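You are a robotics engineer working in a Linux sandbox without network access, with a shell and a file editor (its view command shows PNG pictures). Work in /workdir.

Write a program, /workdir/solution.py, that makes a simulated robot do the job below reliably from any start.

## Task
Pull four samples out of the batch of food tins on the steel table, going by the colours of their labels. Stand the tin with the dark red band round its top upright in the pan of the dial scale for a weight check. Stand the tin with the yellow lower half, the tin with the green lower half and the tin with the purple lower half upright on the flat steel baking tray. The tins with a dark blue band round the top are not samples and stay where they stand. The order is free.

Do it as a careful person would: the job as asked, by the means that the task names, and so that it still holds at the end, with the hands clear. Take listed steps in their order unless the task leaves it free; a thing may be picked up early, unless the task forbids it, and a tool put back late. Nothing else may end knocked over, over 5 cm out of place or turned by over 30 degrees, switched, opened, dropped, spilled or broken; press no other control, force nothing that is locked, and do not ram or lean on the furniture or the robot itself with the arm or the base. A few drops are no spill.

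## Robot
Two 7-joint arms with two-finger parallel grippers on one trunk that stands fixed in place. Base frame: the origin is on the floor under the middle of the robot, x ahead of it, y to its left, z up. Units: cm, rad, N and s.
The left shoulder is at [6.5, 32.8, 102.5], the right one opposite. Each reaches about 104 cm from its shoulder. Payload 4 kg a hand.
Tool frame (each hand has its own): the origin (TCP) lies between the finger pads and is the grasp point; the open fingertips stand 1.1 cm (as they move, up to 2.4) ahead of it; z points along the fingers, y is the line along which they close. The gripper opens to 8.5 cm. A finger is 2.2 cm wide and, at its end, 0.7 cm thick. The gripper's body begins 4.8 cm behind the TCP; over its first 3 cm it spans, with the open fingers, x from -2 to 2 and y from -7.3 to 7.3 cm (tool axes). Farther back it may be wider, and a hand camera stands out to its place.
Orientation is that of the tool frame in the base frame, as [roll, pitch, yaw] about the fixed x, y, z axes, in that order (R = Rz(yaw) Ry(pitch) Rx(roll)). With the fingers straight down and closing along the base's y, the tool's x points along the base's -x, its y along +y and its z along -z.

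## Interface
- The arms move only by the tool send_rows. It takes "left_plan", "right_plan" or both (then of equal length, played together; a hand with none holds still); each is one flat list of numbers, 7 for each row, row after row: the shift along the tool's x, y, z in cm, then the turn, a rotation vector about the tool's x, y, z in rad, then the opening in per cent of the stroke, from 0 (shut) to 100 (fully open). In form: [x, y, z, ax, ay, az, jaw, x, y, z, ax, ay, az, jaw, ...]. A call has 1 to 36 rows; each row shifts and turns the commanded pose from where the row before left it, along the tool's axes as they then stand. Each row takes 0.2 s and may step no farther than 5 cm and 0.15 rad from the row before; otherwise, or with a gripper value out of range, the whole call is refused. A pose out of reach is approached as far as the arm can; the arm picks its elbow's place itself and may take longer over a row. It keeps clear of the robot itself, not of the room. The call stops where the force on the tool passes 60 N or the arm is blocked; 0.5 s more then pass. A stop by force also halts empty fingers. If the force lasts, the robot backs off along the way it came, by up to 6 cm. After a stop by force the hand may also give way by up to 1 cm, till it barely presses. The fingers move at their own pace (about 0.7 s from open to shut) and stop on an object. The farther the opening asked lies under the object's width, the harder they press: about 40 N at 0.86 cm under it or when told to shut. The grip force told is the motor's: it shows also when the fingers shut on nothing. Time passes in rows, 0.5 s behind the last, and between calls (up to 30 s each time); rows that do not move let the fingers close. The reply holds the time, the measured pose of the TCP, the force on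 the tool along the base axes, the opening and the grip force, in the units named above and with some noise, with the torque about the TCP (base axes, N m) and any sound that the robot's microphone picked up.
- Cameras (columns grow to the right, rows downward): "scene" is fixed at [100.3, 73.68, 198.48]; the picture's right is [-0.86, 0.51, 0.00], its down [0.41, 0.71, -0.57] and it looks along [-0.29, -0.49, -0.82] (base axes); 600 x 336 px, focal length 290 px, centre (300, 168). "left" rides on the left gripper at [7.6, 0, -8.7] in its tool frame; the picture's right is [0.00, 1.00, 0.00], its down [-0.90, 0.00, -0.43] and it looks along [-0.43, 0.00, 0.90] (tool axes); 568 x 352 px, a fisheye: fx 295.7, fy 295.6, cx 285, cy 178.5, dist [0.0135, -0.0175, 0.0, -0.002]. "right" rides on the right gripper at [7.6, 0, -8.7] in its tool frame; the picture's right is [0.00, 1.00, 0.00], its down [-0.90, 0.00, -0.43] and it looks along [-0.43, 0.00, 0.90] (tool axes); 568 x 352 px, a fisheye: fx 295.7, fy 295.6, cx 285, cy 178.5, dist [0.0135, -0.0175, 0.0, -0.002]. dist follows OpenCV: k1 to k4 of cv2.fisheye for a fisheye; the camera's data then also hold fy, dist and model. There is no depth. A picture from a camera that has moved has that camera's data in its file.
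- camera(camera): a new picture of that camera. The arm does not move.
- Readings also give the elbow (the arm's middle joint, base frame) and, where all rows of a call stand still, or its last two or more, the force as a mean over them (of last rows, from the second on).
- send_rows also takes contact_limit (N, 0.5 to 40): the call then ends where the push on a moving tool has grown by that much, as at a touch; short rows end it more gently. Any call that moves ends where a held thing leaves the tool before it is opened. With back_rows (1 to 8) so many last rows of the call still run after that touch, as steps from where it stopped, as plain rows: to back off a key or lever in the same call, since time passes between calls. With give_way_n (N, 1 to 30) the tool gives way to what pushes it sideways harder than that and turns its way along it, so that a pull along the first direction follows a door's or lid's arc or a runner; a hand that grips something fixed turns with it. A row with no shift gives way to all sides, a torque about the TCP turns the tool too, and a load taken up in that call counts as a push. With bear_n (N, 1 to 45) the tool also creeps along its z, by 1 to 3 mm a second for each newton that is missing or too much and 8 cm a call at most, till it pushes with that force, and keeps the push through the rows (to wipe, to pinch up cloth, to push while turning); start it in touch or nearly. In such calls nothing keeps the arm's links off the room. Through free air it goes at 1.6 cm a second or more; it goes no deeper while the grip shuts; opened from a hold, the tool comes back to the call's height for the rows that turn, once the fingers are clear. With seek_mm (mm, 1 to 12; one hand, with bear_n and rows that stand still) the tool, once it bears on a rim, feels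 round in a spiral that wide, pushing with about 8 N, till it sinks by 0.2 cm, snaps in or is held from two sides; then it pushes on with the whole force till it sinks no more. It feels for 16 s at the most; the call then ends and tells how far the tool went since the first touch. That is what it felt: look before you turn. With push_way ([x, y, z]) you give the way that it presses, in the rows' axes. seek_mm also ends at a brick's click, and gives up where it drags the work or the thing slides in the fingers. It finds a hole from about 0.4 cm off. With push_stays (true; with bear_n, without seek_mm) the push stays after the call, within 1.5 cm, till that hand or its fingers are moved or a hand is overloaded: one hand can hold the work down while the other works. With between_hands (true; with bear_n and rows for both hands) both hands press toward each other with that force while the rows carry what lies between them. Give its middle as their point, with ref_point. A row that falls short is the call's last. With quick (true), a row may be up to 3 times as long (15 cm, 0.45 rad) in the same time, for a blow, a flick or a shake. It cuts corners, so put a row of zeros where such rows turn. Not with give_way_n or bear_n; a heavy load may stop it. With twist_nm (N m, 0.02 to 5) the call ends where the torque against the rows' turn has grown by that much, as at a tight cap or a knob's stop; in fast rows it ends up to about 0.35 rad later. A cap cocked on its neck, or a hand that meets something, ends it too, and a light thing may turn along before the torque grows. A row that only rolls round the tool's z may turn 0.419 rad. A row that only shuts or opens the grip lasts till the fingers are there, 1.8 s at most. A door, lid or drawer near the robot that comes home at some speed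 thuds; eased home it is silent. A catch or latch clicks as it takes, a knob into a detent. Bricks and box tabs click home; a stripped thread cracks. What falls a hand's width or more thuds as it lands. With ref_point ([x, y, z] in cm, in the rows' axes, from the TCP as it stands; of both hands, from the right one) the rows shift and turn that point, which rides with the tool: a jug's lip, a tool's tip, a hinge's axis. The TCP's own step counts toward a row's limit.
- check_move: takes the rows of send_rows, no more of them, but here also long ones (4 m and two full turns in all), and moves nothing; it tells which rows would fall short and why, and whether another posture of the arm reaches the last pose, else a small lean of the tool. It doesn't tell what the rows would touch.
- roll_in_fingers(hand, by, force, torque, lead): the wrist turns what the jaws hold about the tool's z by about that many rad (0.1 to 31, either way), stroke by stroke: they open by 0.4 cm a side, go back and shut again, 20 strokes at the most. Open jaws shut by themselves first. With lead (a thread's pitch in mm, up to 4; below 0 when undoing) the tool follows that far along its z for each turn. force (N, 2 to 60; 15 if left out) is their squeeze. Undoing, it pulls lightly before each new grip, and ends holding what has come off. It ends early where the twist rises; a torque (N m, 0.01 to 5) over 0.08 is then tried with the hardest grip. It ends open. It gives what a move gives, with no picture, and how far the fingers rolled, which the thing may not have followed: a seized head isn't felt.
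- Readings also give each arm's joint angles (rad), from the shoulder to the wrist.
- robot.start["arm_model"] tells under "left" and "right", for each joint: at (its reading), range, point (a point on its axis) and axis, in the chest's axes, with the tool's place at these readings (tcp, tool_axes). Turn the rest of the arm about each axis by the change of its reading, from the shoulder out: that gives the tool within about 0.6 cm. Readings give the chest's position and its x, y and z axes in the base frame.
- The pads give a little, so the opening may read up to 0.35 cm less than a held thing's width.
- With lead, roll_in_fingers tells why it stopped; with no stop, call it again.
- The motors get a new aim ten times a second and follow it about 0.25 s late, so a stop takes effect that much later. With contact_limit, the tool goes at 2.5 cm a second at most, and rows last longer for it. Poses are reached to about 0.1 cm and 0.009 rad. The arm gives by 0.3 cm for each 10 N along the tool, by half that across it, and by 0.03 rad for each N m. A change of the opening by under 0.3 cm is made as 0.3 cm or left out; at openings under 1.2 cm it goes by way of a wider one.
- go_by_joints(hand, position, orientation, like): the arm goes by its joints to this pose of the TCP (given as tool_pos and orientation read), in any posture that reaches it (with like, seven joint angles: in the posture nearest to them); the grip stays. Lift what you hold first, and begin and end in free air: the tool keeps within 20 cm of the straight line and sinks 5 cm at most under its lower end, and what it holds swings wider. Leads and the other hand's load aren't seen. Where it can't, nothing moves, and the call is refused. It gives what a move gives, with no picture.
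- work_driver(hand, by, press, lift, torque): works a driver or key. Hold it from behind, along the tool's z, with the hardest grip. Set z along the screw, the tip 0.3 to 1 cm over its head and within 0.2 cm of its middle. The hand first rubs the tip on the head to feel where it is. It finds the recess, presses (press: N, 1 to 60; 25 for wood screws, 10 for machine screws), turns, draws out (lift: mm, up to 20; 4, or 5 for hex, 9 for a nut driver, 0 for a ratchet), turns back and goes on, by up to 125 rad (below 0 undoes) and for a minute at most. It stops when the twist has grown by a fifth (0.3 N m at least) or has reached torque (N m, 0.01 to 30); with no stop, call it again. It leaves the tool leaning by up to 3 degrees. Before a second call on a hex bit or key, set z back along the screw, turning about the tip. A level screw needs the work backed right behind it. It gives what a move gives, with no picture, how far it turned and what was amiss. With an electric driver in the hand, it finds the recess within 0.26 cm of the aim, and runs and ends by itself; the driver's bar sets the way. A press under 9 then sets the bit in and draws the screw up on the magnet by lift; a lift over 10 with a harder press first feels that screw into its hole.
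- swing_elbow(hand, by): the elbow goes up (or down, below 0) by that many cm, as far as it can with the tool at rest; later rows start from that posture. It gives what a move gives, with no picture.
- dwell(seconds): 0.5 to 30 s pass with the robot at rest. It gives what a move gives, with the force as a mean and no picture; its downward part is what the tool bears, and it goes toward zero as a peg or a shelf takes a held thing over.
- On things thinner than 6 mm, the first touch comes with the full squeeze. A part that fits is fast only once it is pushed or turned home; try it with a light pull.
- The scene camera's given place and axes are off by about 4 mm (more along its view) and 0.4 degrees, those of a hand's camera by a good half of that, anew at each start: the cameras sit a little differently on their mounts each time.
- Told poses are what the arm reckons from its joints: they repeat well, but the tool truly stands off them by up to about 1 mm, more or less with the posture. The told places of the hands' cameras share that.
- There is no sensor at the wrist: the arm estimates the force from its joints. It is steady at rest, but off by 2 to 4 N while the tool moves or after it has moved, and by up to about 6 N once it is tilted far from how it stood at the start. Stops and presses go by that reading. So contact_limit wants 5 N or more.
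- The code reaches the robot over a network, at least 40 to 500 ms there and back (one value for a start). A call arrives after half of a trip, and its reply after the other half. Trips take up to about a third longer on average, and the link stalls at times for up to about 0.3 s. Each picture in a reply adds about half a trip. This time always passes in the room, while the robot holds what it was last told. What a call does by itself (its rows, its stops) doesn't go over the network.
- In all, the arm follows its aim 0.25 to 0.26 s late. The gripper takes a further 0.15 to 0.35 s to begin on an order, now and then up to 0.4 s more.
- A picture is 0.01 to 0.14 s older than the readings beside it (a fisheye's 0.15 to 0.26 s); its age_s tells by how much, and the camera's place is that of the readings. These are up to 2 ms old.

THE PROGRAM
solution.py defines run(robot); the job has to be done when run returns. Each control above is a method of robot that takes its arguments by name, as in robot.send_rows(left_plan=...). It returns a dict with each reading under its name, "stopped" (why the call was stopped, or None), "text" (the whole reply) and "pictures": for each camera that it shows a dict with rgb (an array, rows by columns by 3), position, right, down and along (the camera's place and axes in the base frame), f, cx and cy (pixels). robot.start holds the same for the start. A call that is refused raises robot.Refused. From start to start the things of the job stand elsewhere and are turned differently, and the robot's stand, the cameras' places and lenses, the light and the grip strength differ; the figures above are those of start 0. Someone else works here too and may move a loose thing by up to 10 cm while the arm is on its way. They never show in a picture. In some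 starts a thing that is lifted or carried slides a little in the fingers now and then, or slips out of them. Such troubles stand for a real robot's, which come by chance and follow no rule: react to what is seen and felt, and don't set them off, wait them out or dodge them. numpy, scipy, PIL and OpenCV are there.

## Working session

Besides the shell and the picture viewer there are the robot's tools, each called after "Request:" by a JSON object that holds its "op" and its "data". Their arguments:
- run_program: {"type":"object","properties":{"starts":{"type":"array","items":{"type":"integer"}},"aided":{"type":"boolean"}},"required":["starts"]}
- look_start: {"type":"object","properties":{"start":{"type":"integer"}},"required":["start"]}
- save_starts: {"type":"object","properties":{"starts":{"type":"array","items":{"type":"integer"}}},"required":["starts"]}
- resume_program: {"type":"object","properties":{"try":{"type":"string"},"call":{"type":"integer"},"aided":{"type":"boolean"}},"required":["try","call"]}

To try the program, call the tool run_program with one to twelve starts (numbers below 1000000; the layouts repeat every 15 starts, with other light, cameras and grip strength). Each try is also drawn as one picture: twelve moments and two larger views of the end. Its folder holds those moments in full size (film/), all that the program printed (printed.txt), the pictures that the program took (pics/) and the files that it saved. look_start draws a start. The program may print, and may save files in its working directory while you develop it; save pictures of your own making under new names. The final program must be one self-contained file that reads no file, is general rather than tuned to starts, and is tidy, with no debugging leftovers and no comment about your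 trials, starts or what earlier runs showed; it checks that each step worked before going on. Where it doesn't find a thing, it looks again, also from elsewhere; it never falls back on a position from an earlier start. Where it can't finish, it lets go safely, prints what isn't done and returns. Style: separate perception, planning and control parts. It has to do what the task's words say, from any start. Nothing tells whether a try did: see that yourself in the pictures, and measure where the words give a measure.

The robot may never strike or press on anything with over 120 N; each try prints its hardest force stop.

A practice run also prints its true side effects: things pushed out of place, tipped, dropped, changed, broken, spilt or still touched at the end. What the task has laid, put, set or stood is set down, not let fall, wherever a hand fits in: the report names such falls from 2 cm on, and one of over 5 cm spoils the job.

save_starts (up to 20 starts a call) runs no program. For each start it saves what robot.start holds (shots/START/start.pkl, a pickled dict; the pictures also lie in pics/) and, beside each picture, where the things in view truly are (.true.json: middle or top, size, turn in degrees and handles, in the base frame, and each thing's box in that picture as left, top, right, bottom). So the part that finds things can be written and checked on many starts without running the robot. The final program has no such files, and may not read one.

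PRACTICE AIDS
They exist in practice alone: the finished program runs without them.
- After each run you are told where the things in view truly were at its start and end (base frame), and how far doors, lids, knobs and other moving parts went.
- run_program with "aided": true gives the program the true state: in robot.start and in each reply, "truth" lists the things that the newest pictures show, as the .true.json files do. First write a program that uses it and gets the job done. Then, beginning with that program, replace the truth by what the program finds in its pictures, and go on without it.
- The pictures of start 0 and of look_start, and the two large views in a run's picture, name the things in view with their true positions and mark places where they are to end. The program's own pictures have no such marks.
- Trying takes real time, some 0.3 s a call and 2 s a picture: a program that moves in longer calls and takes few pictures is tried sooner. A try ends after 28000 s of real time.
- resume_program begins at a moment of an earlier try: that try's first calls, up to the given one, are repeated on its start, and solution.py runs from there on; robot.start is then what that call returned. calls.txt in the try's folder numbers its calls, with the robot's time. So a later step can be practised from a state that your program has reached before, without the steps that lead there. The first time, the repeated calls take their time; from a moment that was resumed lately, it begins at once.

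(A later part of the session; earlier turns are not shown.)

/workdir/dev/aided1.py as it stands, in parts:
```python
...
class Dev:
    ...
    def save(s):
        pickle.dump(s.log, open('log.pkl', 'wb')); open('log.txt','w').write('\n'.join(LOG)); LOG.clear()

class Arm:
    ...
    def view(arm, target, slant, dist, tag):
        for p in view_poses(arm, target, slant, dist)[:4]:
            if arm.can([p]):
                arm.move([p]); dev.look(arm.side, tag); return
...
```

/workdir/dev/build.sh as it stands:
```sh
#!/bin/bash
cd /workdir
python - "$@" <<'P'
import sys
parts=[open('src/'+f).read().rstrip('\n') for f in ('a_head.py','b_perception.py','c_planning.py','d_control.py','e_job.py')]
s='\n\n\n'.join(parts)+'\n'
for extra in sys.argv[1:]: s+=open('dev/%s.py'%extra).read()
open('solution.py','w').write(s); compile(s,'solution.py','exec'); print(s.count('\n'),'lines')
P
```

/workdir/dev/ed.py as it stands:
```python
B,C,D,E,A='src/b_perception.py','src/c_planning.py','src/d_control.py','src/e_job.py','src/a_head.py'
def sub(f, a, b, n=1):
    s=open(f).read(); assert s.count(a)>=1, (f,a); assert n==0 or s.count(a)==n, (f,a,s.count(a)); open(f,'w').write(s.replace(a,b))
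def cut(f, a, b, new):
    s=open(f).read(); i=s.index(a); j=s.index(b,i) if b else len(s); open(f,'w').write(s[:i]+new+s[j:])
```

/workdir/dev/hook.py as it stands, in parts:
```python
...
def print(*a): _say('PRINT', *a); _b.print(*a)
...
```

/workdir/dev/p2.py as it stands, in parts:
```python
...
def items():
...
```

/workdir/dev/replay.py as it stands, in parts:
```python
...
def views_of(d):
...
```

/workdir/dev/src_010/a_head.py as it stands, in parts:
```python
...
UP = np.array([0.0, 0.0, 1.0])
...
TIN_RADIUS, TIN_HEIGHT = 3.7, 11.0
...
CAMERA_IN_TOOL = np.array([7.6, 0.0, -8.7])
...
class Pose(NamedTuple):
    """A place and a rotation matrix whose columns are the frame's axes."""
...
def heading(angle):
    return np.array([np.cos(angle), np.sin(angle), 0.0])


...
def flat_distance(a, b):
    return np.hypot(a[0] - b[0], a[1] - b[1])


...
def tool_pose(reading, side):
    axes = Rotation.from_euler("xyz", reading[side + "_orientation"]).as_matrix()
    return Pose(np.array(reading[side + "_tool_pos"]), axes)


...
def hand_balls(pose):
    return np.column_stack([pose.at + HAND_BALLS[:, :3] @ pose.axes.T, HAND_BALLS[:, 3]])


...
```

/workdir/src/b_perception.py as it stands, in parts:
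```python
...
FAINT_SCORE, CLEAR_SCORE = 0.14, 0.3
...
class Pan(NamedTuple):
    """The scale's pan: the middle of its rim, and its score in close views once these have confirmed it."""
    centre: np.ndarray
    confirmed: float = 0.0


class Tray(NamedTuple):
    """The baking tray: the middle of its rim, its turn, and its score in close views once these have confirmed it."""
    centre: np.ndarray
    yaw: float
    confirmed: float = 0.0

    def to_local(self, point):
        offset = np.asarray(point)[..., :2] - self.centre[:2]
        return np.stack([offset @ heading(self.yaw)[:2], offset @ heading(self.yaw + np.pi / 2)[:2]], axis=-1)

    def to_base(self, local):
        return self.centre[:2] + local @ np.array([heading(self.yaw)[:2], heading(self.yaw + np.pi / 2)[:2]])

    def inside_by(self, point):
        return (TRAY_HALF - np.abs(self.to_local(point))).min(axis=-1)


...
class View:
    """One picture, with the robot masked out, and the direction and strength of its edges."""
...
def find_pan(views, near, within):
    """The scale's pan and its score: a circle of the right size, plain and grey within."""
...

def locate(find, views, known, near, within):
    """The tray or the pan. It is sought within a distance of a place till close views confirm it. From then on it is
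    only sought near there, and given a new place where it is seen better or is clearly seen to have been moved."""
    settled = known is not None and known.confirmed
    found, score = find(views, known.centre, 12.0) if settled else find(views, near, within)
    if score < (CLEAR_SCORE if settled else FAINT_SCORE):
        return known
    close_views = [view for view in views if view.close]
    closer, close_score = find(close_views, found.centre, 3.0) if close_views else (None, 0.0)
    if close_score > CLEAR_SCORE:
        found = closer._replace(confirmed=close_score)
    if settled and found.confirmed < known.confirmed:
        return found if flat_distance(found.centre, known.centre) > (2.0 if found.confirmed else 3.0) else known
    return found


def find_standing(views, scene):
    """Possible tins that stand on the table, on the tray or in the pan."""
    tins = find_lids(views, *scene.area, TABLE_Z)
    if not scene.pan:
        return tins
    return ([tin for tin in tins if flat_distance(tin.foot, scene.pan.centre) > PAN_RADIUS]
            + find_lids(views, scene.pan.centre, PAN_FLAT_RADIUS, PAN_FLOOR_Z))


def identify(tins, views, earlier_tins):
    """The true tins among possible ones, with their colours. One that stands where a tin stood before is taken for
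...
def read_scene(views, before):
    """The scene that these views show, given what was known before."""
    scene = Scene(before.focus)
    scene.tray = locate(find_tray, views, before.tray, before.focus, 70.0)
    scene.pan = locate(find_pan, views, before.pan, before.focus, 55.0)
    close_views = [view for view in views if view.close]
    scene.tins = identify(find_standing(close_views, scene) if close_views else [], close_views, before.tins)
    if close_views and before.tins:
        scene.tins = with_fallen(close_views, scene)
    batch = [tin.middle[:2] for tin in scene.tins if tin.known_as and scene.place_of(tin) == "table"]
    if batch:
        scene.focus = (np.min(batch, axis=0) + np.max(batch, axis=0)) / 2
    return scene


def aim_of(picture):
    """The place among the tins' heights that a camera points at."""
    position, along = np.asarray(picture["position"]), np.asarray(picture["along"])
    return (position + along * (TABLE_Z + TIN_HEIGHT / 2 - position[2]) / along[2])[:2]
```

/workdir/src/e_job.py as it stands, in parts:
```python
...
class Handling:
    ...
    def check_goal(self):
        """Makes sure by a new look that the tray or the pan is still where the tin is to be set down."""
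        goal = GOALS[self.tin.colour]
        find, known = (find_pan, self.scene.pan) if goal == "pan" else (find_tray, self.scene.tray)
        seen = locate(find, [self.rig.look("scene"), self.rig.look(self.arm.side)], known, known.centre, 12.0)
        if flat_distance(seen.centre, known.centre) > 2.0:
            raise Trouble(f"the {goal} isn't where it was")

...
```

```bash
cd /workdir; cp solution.py dev/sol_015.py; cp -r src dev/src_015; ls runs/015_start318; ls runs/015_start318/pics | wc -l; ls runs/015_start318/pics | grep png | tr '\n' ' '; sed -n 95,135p runs/015_start318/calls.txt | cut -c1-200; cat dev/replay.py
```

```text
calls.txt
film
film.png
pics
printed.txt
solution.py
212
000_left.png 000_right.png 000_scene.png 007_scene.png 011_left.png 018_right.png 022_right.png 026_right.png 033_left.png 037_left.png 043_left.png 046_scene.png 047_left.png 052_scene.png 055_left.png 059_left.png 067_right.png 074_left.png 080_left.png 083_scene.png 084_left.png 089_scene.png 092_left.png 096_left.png 103_right.png 110_left.png 116_left.png 119_scene.png 120_left.png 124_scene.png 127_left.png 130_left.png 137_right.png 141_right.png 146_right.png 151_scene.png 152_right.png 160_scene.png 163_right.png 169_left.png 176_right.png 179_right.png 185_right.png 189_scene.png 190_right.png 198_scene.png 201_right.png 207_left.png 214_right.png 217_right.png 222_right.png 227_scene.png 228_right.png 236_scene.png 239_right.png 245_left.png 251_right.png 255_right.png 260_right.png 265_scene.png 266_right.png 273_scene.png 276_right.png 282_left.png 288_right.png 292_right.png 297_right.png 301_scene.png 302_right.png 309_scene.png 312_right.png 318_left.png 324_right.png 327_right.png 333_right.png 337_scene.png 338_right.png 345_scene.png 348_right.png 354_left.png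 360_right.png 366_left.png 373_right.png 378_right.png 382_scene.png 383_right.png 390_scene.png 393_right.png 399_left.png 405_right.png 411_left.png 418_right.png 423_right.png 427_scene.png 428_right.png 435_scene.png 438_right.png 444_left.png 450_right.png 456_left.png 457_scene.png 460_left.png 466_right.png 469_right.png 471_right.png 477_left.png 95 184.5 s send_rows
96 188.8 s send_rows
97 188.9 s camera
98 189.1 s camera
99 195.0 s send_rows
100 196.3 s send_rows
101 198.6 s send_rows
102 198.7 s camera
103 199.2 s check_move
104 203.1 s send_rows
105 203.2 s camera
106 204.2 s check_move
107 207.7 s send_rows
108 207.8 s camera
109 209.4 s check_move
110 212.1 s send_rows
111 214.9 s go_by_joints
112 215.0 s check_move
113 217.9 s send_rows
114 218.0 s camera
115 220.1 s check_move
116 223.7 s send_rows
117 223.9 s camera
118 225.8 s send_rows
119 229.0 s send_rows
120 230.8 s send_rows
121 232.8 s send_rows
122 232.9 s camera
123 235.1 s send_rows
124 238.7 s send_rows
125 242.2 s send_rows
126 242.3 s camera
127 242.6 s camera
128 249.7 s send_rows
129 255.7 s send_rows
130 257.0 s send_rows
131 259.2 s send_rows
132 260.2 s send_rows
133 261.9 s send_rows
134 262.0 s camera
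135 262.6 s check_move
import sys,time; sys.path.insert(0,'dev')
from lib import pickle,json,glob
exec(''.join(open(f).read() for f in ('src/a_head.py','src/b_perception.py','src/c_planning.py')))
np.set_printoptions(precision=1,suppress=True,linewidth=200)
SH={'left':np.array([6.5,32.8,102.5]),'right':np.array([6.5,-32.8,102.5])}
def views_of(d):
    L=pickle.load(open(d+'/log.pkl','rb')); logs={s:[] for s in SIDES}; err={s:np.zeros(3) for s in SIDES}; out=[]
    for e in L:
        r=e['reading']; (h,c),=e['pictures'].items()
        balls=[arm_balls(SH[s],np.array(r[s+'_elbow']),tool_pose(r,s)) for s in SIDES]
        if e['tag']!='slide': balls+=[np.append(tool_pose(r,s).at-k*UP,TIN_RADIUS+.9) for s in SIDES if abs(r[s+'_width']-7.4)<.7 for k in (-1,2,5,8)]
        if h!='scene':
            p=tool_pose(r,h)
            if r[h+'_width']>8.3:
                logs[h].append(np.log(c['rgb'].mean(axis=2,dtype=np.float32)+20)); err[h]=mount_error(c,p,r[h+'_width'],np.mean(logs[h],axis=0))
            c=dict(c,position=c['position']+p.axes@err[h])
        out.append((e['tag'],View(c,np.vstack(balls)),e))
    return out
if __name__=='__main__':
  for d in sorted(sum((glob.glob('runs/'+p) for p in sys.argv[1:]),[])):
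    V=views_of(d); focus=aim_of(V[0][1].camera); tray=pan=None; views=[]; seen=[]; pair=[]
    for tag,v,e in V:
        if tag in('__init__','look_at'):
            views=[v] if tag=='__init__' else views+[v]
            t,p=locate(find_tray,views,tray,focus,70.),locate(find_pan,views,pan,focus,55.)
            if t is not tray: seen.append('T%s%.2f'%(t.centre[:2],t.confirmed) if t else 'T-')
            if p is not pan: seen.append('P%s%.2f'%(p.centre[:2],p.confirmed) if p else 'P-')
            tray,pan=t,p
        elif tag in('corrected_end','check_goal'):
            pair.append(v)
            if len(pair)==2:
                f,k=(find_pan,pan) if tool_pose(e['reading'],list(e['pictures'])[0]).at[2]>125 else (find_tray,tray)
                s=f(pair,k.centre,12.); seen.append('c%.1f(%.1f/%.2f)'%(flat_distance(locate(f,pair,k,k.centre,12.).centre,k.centre),flat_distance(s[0].centre,k.centre),s[1])); pair=[]
    print(d[5:],' '.join(seen),flush=True)
```

View /workdir/runs/015_start318/film.png

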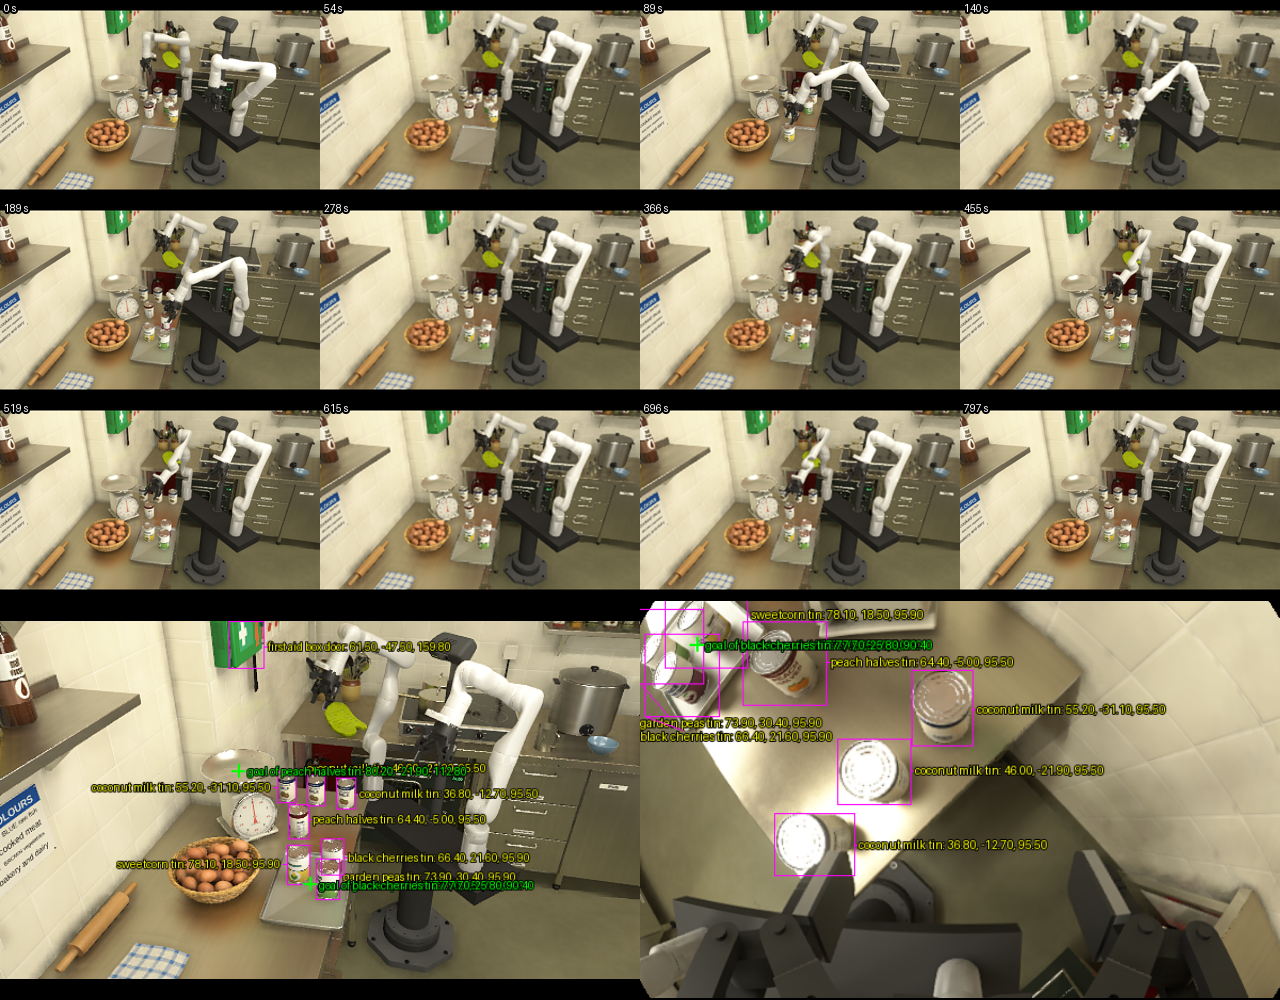

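```bash
cd /workdir; cat runs/015_start318/pics/152_right.json | head -c 900; echo; python - <<'P'
from PIL import Image
d='runs/015_start318/pics/'
ims=[Image.open(d+n+'.png').convert('RGB') for n in ('151_scene','152_right','018_right','176_right')]
o=Image.new('RGB',(1200,704))
for i,im in enumerate(ims): o.paste(im,((i%2)*600,(i//2)*352))
o.save('dev/a.png')
P
sed 's/^/ /' dev/lib.py | head -40
```

```text
{"position": [77.02, -22.05, 141.45], "right": [0.157, -0.9876, -0.0003], "down": [-0.8582, -0.1363, -0.4949], "along": [0.4887, 0.0779, -0.869], "f": 295.7, "cx": 285.0, "cy": 178.5, "fy": 295.6, "dist": [0.0135, -0.0175, 0.0, -0.002], "model": "fisheye", "age_s": 0.189}
 import pickle, glob, json, numpy as np, cv2, sys
 np.set_printoptions(precision=2, suppress=True, linewidth=200)
 def project(c, P):
     d = np.asarray(P, float) - c['position']
     x, y, z = d @ c['right'], d @ c['down'], d @ c['along']
     if c.get('model') == 'fisheye':
         r = np.hypot(x, y) + 1e-9; t = np.arctan2(r, z); k = c['dist']
         s = t*(1 + k[0]*t**2 + k[1]*t**4 + k[2]*t**6 + k[3]*t**8)/r
         return np.stack([c['cx'] + c['f']*x*s, c['cy'] + c['fy']*y*s], -1)
     return np.stack([c['cx'] + c['f']*x/z, c['cy'] + c['f']*y/z], -1)
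 def sample(c, P):
     uv = project(c, P).astype(np.float32) - .5
     return cv2.remap(c['rgb'], uv[..., 0], uv[..., 1], cv2.INTER_LINEAR)
 def logs(pat='runs/00[56]_start*'):
     for d in sorted(glob.glob(pat)):
         try: yield d, pickle.load(open(d + '/log.pkl', 'rb'))
         except FileNotFoundError: pass
 def tins(truth): return {k: np.array(v['centre']) for k, v in truth.items() if k.endswith(' tin') or k.startswith('coconut')}
 def sheet(ims, n, name='dev/a.png'):
     ims = list(ims)
     while len(ims) % n: ims.append(np.zeros_like(ims[0]))
     cv2.imwrite(name, np.vstack([np.hstack(ims[i:i+n]) for i in range(0, len(ims), n)])[..., ::-1])
```

View /workdir/dev/a.png

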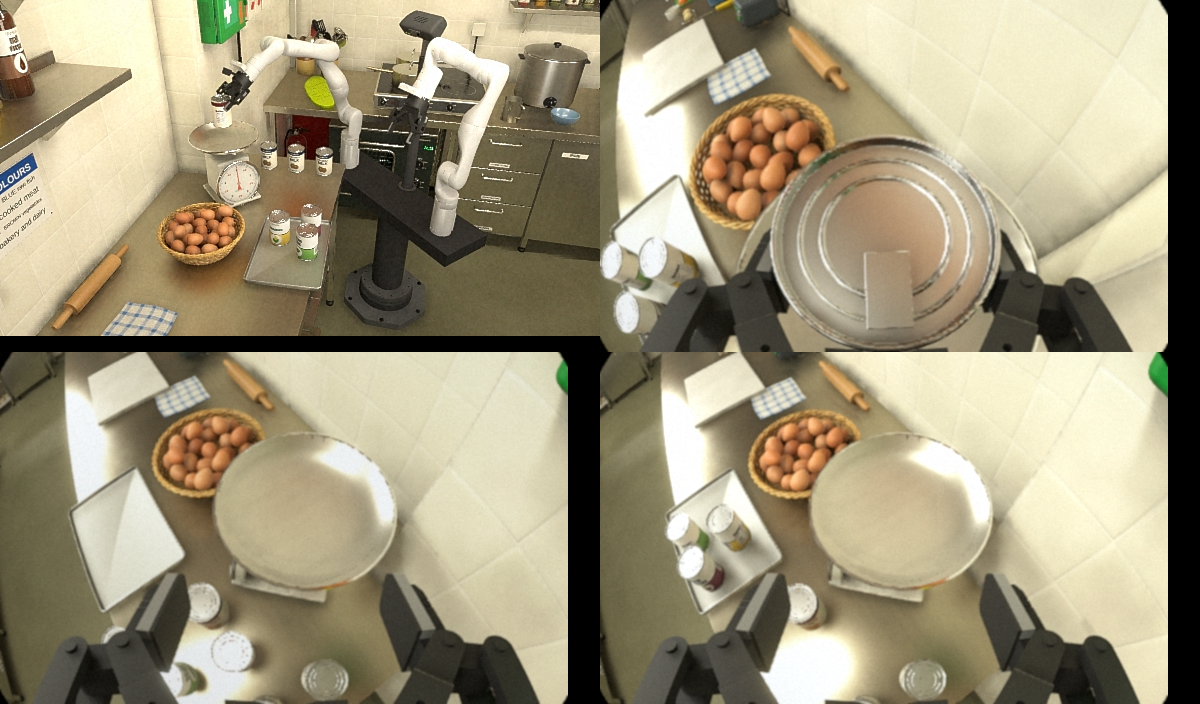

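```bash
cd /workdir; cat > dev/r318.py <<'P'
import sys; sys.path.insert(0,'dev')
from replay import *
from PIL import Image
d='runs/015_start318/pics/'
def cam(n):
    c=json.load(open(d+n+'.json')); c={k:(np.array(v) if k in('position','right','down','along') else v) for k,v in c.items()}
    c['rgb']=np.array(Image.open(d+n+'.png').convert('RGB')); return c
def pose_of(c):
    T=np.column_stack([[0,1,0],[-np.cos(.445),0,-np.sin(.445)],[-np.sin(.445),0,np.cos(.445)]])
    R=np.column_stack([c['right'],c['down'],c['along']])@T.T
    return Pose(c['position']-R@CAMERA_IN_TOOL,R)
true=np.array([80.2,-21.9,117.])
if __name__=='__main__':
  for n in ('007_scene','052_scene','160_scene'):
    v=View(cam(n),np.zeros((0,4))); r=find_pan([v],true,12.); print(n,r[0].centre,'%.2f'%r[1])
  for n in ('018_right','176_right'):
    c=cam(n); v=View(c,hand_balls(pose_of(c))); r=find_pan([v],true,12.); print(n,r[0].centre,'%.2f'%r[1])
  for a,b in (('151_scene','152_right'),('189_scene','190_right'),('227_scene','228_right')):
    c=cam(b); p=pose_of(c); balls=np.vstack([hand_balls(p)]+[np.append(p.at-k*UP,TIN_RADIUS+.9) for k in (-1,2,5,8)])
    vs=[View(cam(a),balls),View(c,balls)]
    print(a,p.at)
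    for name,V,w in (('both',vs,12.),('scene',vs[:1],12.),('hand',vs[1:],12.),('both1',vs,1.),('scene1',vs[:1],1.),('hand1',vs[1:],1.)):
        r=find_pan(V,true,w); print('   ',name,r[0].centre,'%.2f'%r[1])
  sheet=np.hstack([np.pad((v.rgb*(0.3+0.7*v.usable[...,None])).astype(np.uint8),((0,352-v.rgb.shape[0]),(0,0),(0,0))) for v in vs]); Image.fromarray(sheet).save('dev/a.png')
P
python dev/r318.py; cat runs/015_start318/pics/151_scene.json; grep -h -A3 check_goal runs/014*/log.txt | grep find_pan
```

```text
007_scene [ 81.  -18.7 117. ] 0.36
052_scene [ 81.  -18.7 117. ] 0.38
160_scene [ 81.  -18.7 117. ] 0.38
018_right [ 79.8 -21.5 117. ] 0.45
176_right [ 79.8 -21.5 117. ] 0.45
151_scene [ 79.8 -21.6 130.2]
    both [ 81.  -18.7 117. ] 0.32
    scene [ 81.  -18.7 117. ] 0.36
    hand [ 85.8 -20.3 117. ] 0.03
    both1 [ 79.8 -21.1 117. ] 0.05
    scene1 [ 79.8 -21.1 117. ] 0.05
    hand1 [ 81.  -21.9 117. ] 0.02
189_scene [ 79.6 -21.7 130.3]
    both [ 81.  -18.7 117. ] 0.34
    scene [ 81.  -18.7 117. ] 0.38
    hand [ 85.4 -20.3 117. ] 0.03
    both1 [ 79.8 -21.1 117. ] 0.06
    scene1 [ 79.8 -21.1 117. ] 0.06
    hand1 [ 81.  -21.9 117. ] 0.02
227_scene [ 79.7 -21.7 130.3]
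    both [ 81.  -18.7 117. ] 0.33
    scene [ 81.  -18.7 117. ] 0.39
    hand [ 86.6 -20.7 117. ] 0.03
    both1 [ 79.8 -21.1 117. ] 0.06
    scene1 [ 79.8 -21.1 117. ] 0.06
    hand1 [ 81.  -21.9 117. ] 0.02
{"position": [142.01, 134.59, 201.02], "right": [-0.8466, 0.5322, 0.0], "down": [0.2785, 0.443, -0.8522], "along": [-0.4535, -0.7214, -0.5233], "f": 461.6, "cx": 300.0, "cy": 168.0, "age_s": 0.082}     find_pan 2 12.0 [79.8, -13.2] 0.45
     find_pan 1 3.0 [81.0, -14.8] 0.06
     find_pan 2 12.0 [80.7, -14.4] 0.33
     find_pan 1 3.0 [81.1, -14.8] 0.04
     find_pan 2 12.0 [80.1, -22.5] 0.44
     find_pan 1 3.0 [80.5, -22.1] 0.03
     find_pan 2 12.0 [80.0, -14.3] 0.37
     find_pan 1 3.0 [81.2, -14.7] 0.04
     find_pan 2 12.0 [84.3, -11.0] 0.38
     find_pan 1 3.0 [86.7, -11.4] 0.00
     find_pan 2 12.0 [84.0, -10.6] 0.44
     find_pan 1 3.0 [86.0, -11.4] 0.00
     find_pan 2 12.0 [80.0, -15.2] 0.46
     find_pan 1 3.0 [81.6, -14.4] 0.02
     find_pan 2 12.0 [81.3, -21.9] 0.51
     find_pan 1 3.0 [80.9, -22.3] 0.03
     find_pan 2 12.0 [80.5, -22.2] 0.51
     find_pan 1 3.0 [81.7, -21.8] 0.01
     find_pan 2 12.0 [80.2, -14.9] 0.47
     find_pan 1 3.0 [80.2, -15.3] 0.04
     find_pan 2 12.0 [79.2, -16.4] 0.45
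     find_pan 1 3.0 [81.6, -14.8] 0.01
     find_pan 2 12.0 [80.4, -7.9] 0.50
     find_pan 1 3.0 [80.4, -10.3] 0.00
```

```bash
cd /workdir; python - <<'P'
import sys; sys.path.insert(0,'dev')
from ed import *
sub(B,'''    """The scale's pan: the middle of its rim, and its score in close views once these have confirmed it."""
    centre: np.ndarray
    confirmed: float = 0.0
''','''    """The scale's pan: the middle of its rim. Once close views have confirmed it, it has its score in these and the
    fixed camera's view of that time."""
    centre: np.ndarray
    confirmed: float = 0.0
    overview: "View" = None
''')
sub(B,'''    """The baking tray: the middle of its rim, its turn, and its score in close views once these have confirmed it."""
    centre: np.ndarray
    yaw: float
    confirmed: float = 0.0
''','''    """The baking tray: the middle of its rim and its turn. It is confirmed as the pan is."""
    centre: np.ndarray
    yaw: float
    confirmed: float = 0.0
    overview: "View" = None
''')
cut(B,'def locate(','def find_standing(','''def has_moved(find, known, overview):
    """Whether the fixed camera clearly sees the tray or the pan elsewhere than it did. From so far off a place may be
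    wrong by some cm, but always alike, so its views are only compared with each other."""
    was, score_then = find([known.overview], known.centre, 12.0)
    score_now, score_in_place = (find([overview], was.centre, within)[1] for within in (12.0, 1.5))
    return min(score_then, score_now) > max(CLEAR_SCORE, 2 * score_in_place)


def locate(find, views, known, near, within):
    """The tray or the pan. It is sought within a distance of a place till close views confirm it. From then on it is
    only sought near there, and given a new place where it is seen better or is clearly seen to have been moved."""
    overview, *close_views = views
    settled = known is not None and known.confirmed
    found, score = find(views, known.centre, 12.0) if settled else find(views, near, within)
    if score < (CLEAR_SCORE if settled else FAINT_SCORE):
        return known
    closer, close_score = find(close_views, found.centre, 3.0) if close_views else (None, 0.0)
    if close_score > CLEAR_SCORE:
        found = closer._replace(confirmed=close_score, overview=overview)
    if not settled or found.confirmed > known.confirmed:
        return found
    moved = flat_distance(found.centre, known.centre) > 2.0 if found.confirmed else has_moved(find, known, overview)
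    return found if moved else known


''')
sub(B,'''    """The scene that these views show, given what was known before."""''','''    """The scene that these views show, given what was known before. The first view is the fixed camera's."""''')
sub(B,'''    close_views = [view for view in views if view.close]
    scene.tins = identify(''','''    close_views = views[1:]
    scene.tins = identify(''')
sub(E,'''        if flat_distance(seen.centre, known.centre) > 2.0:
''','''        if not seen.confirmed or flat_distance(seen.centre, known.centre) > 2.0:
''')
P
cat > dev/moved.py <<'P'
import sys; sys.path.insert(0,'dev')
from replay import *
import copy
rng=np.random.default_rng(0)
def shifted(v,by):
    w=copy.copy(v); w.camera=dict(v.camera,position=np.asarray(v.camera['position'])+by); w.position=v.position+by; return w
for d in sorted(sum((glob.glob('runs/'+p) for p in sys.argv[1:]),[])):
    V=views_of(d); focus=aim_of(V[0][1].camera); tray=pan=None; views=[]; out=[]; pair=[]; lost=0; t0=time.time()
    for tag,v,e in V:
        if tag in('__init__','look_at'):
            views=[v] if tag=='__init__' else views+[v]
            t,p=locate(find_tray,views,tray,focus,70.),locate(find_pan,views,pan,focus,55.)
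            lost+=sum(bool(a and a.confirmed and not b.confirmed) for a,b in((tray,t),(pan,p)))
            tray,pan=t,p
        elif tag in('corrected_end','check_goal'):
            pair.append(v)
            if len(pair)==2:
                f,k=(find_pan,pan) if tool_pose(e['reading'],list(e['pictures'])[0]).at[2]>125 else (find_tray,tray)
                def alarm(vs):
                    s=locate(f,vs,k,k.centre,12.); return not s.confirmed or flat_distance(s.centre,k.centre)>2
                by=heading(rng.uniform(0,6.3))*rng.uniform(3.5,10)
                was,a=f([k.overview],k.centre,12.); b,c=(f(pair[:1],was.centre,w)[1] for w in(12,1.5))
                out.append('%s[%s,%s bias%.1f %.2f %.2f %.2f]'%(f.__name__[5],'FALSE' if alarm(pair) else '-','hit' if alarm([shifted(x,by) for x in pair]) else 'MISS',flat_distance(was.centre,k.centre),a,b,c)); pair=[]
    print(d[5:],'lost',lost,'conf %.2f %.2f'%(tray.confirmed,pan.confirmed),' '.join(out),flush=True)
P
(timeout 560 python dev/moved.py '014*' > dev/o1.txt 2>&1 & timeout 560 python dev/moved.py '010*' > dev/o2.txt 2>&1; wait); cat dev/o1.txt dev/o2.txt
```

```text
014_start205 lost 0 conf 0.68 0.48 t[-,hit bias2.5 0.70 0.53 0.53] t[-,hit bias2.5 0.70 0.56 0.56] t[-,hit bias2.5 0.70 0.45 0.45] p[-,hit bias2.0 0.46 0.48 0.48]
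014_start206 lost 0 conf 0.68 0.47 t[-,hit bias1.5 0.69 0.61 0.61] t[-,hit bias1.5 0.69 0.43 0.43] t[-,MISS bias1.5 0.69 0.26 0.26] p[-,hit bias1.1 0.32 0.32 0.32]
014_start207 lost 0 conf 0.70 0.44 t[-,hit bias0.5 0.70 0.46 0.46] t[-,hit bias0.5 0.70 0.52 0.52] t[-,hit bias0.5 0.70 0.37 0.37] p[-,hit bias0.9 0.37 0.45 0.45]
014_start208 lost 0 conf 0.66 0.43 t[-,hit bias1.1 0.68 0.63 0.63] t[-,hit bias1.1 0.68 0.57 0.57] t[-,hit bias1.1 0.68 0.44 0.44] p[-,hit bias0.4 0.35 0.38 0.38]
014_start209 lost 0 conf 0.66 0.43 t[-,hit bias1.1 0.67 0.62 0.62] t[-,hit bias1.1 0.67 0.55 0.55] t[-,hit bias1.1 0.67 0.44 0.44] p[-,hit bias0.4 0.32 0.38 0.38]
014_start210 lost 0 conf 0.66 0.43 t[-,hit bias1.6 0.65 0.59 0.59] t[-,hit bias1.6 0.65 0.37 0.37] t[-,hit bias1.6 0.65 0.41 0.41] p[-,hit bias0.9 0.37 0.43 0.43]
014_start211 lost 0 conf 0.66 0.45 t[-,hit bias0.5 0.61 0.56 0.56] t[-,hit bias0.5 0.61 0.49 0.49] t[-,hit bias0.5 0.61 0.41 0.41] p[-,hit bias0.6 0.40 0.46 0.46]
014_start212 lost 0 conf 0.67 0.46 t[-,hit bias2.1 0.64 0.60 0.60] t[-,hit bias2.1 0.64 0.52 0.52] t[-,hit bias2.1 0.64 0.41 0.41] p[-,hit bias1.3 0.47 0.50 0.50]
014_start213 lost 0 conf 0.71 0.44 t[-,hit bias0.7 0.64 0.57 0.57] t[-,hit bias0.7 0.64 0.48 0.48] t[-,hit bias0.7 0.64 0.45 0.45] p[-,hit bias0.6 0.43 0.51 0.51]
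014_start214 lost 0 conf 0.64 0.47 t[-,hit bias1.1 0.67 0.57 0.57] t[-,hit bias1.1 0.67 0.52 0.52] t[-,hit bias1.1 0.67 0.40 0.40] p[-,hit bias0.4 0.39 0.48 0.48]
014_start215 lost 0 conf 0.67 0.45 t[-,hit bias0.7 0.63 0.54 0.54] t[-,hit bias0.7 0.63 0.53 0.53] t[-,hit bias0.7 0.63 0.43 0.43] p[-,hit bias1.6 0.37 0.45 0.45]
014_start216 lost 0 conf 0.70 0.47 t[-,hit bias1.1 0.67 0.54 0.54] t[-,hit bias1.1 0.67 0.53 0.53] t[-,hit bias1.1 0.67 0.41 0.41] p[-,hit bias0.4 0.42 0.50 0.50]
010_start103 lost 0 conf 0.67 0.46 t[-,hit bias0.5 0.66 0.54 0.54] t[-,MISS bias0.5 0.66 0.48 0.48] t[-,hit bias0.5 0.66 0.38 0.38] p[-,hit bias0.9 0.37 0.43 0.43]
010_start104 lost 0 conf 0.66 0.49 t[-,hit bias1.6 0.68 0.54 0.54] t[-,hit bias1.6 0.68 0.56 0.56] t[-,hit bias1.6 0.68 0.46 0.46] p[-,hit bias1.2 0.45 0.48 0.48]
010_start105 lost 0 conf 0.72 0.47 t[-,hit bias2.1 0.62 0.53 0.53] t[-,hit bias2.1 0.62 0.44 0.44] t[-,hit bias2.1 0.62 0.43 0.43] p[-,hit bias1.3 0.46 0.50 0.50]
010_start106 lost 0 conf 0.67 0.48 t[-,hit bias1.0 0.65 0.54 0.54] t[-,hit bias1.0 0.65 0.48 0.48] t[-,hit bias1.0 0.65 0.40 0.40] p[-,hit bias0.4 0.36 0.36 0.36]
010_start107 lost 0 conf 0.67 0.47 t[-,hit bias1.1 0.67 0.53 0.53] t[-,hit bias1.1 0.67 0.56 0.56] t[-,hit bias1.1 0.67 0.44 0.44] p[-,hit bias0.8 0.32 0.41 0.41]
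010_start108 lost 0 conf 0.70 0.45 t[-,hit bias1.0 0.65 0.54 0.54] t[-,hit bias1.0 0.65 0.51 0.51] t[-,hit bias1.0 0.65 0.44 0.44] p[-,hit bias0.8 0.47 0.50 0.50]
010_start109 lost 0 conf 0.68 0.42 t[-,hit bias1.0 0.63 0.54 0.54] t[-,hit bias1.0 0.63 0.52 0.52] t[-,hit bias1.0 0.63 0.40 0.40] p[-,hit bias1.6 0.43 0.53 0.53]
010_start110 lost 0 conf 0.63 0.47 t[-,hit bias1.0 0.67 0.62 0.62] t[-,hit bias1.0 0.67 0.54 0.54] t[-,hit bias1.0 0.67 0.42 0.42] p[-,MISS bias0.6 0.28 0.33 0.33]
010_start111 lost 0 conf 0.66 0.46 t[-,hit bias1.6 0.66 0.62 0.62] t[-,hit bias1.6 0.66 0.56 0.56] t[-,hit bias1.6 0.66 0.45 0.45] p[-,hit bias1.3 0.43 0.47 0.47]
010_start112 lost 0 conf 0.68 0.48 t[-,hit bias1.0 0.67 0.41 0.41] t[-,hit bias1.0 0.67 0.49 0.49] t[-,hit bias1.0 0.67 0.34 0.34] p[-,hit bias0.6 0.34 0.40 0.40]
010_start113 lost 0 conf 0.64 0.44 t[-,hit bias1.8 0.66 0.32 0.32] t[-,hit bias1.8 0.66 0.30 0.30] t[-,hit bias1.8 0.66 0.30 0.30] p[-,hit bias0.8 0.54 0.49 0.49]
010_start114 lost 0 conf 0.65 0.44 t[-,hit bias2.7 0.66 0.56 0.56] t[-,hit bias2.7 0.66 0.55 0.55] t[-,hit bias2.7 0.66 0.45 0.45] p[-,hit bias1.6 0.40 0.47 0.47]
```

```bash
cd /workdir; dev/build.sh hook
```

```text
1341 lines
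```

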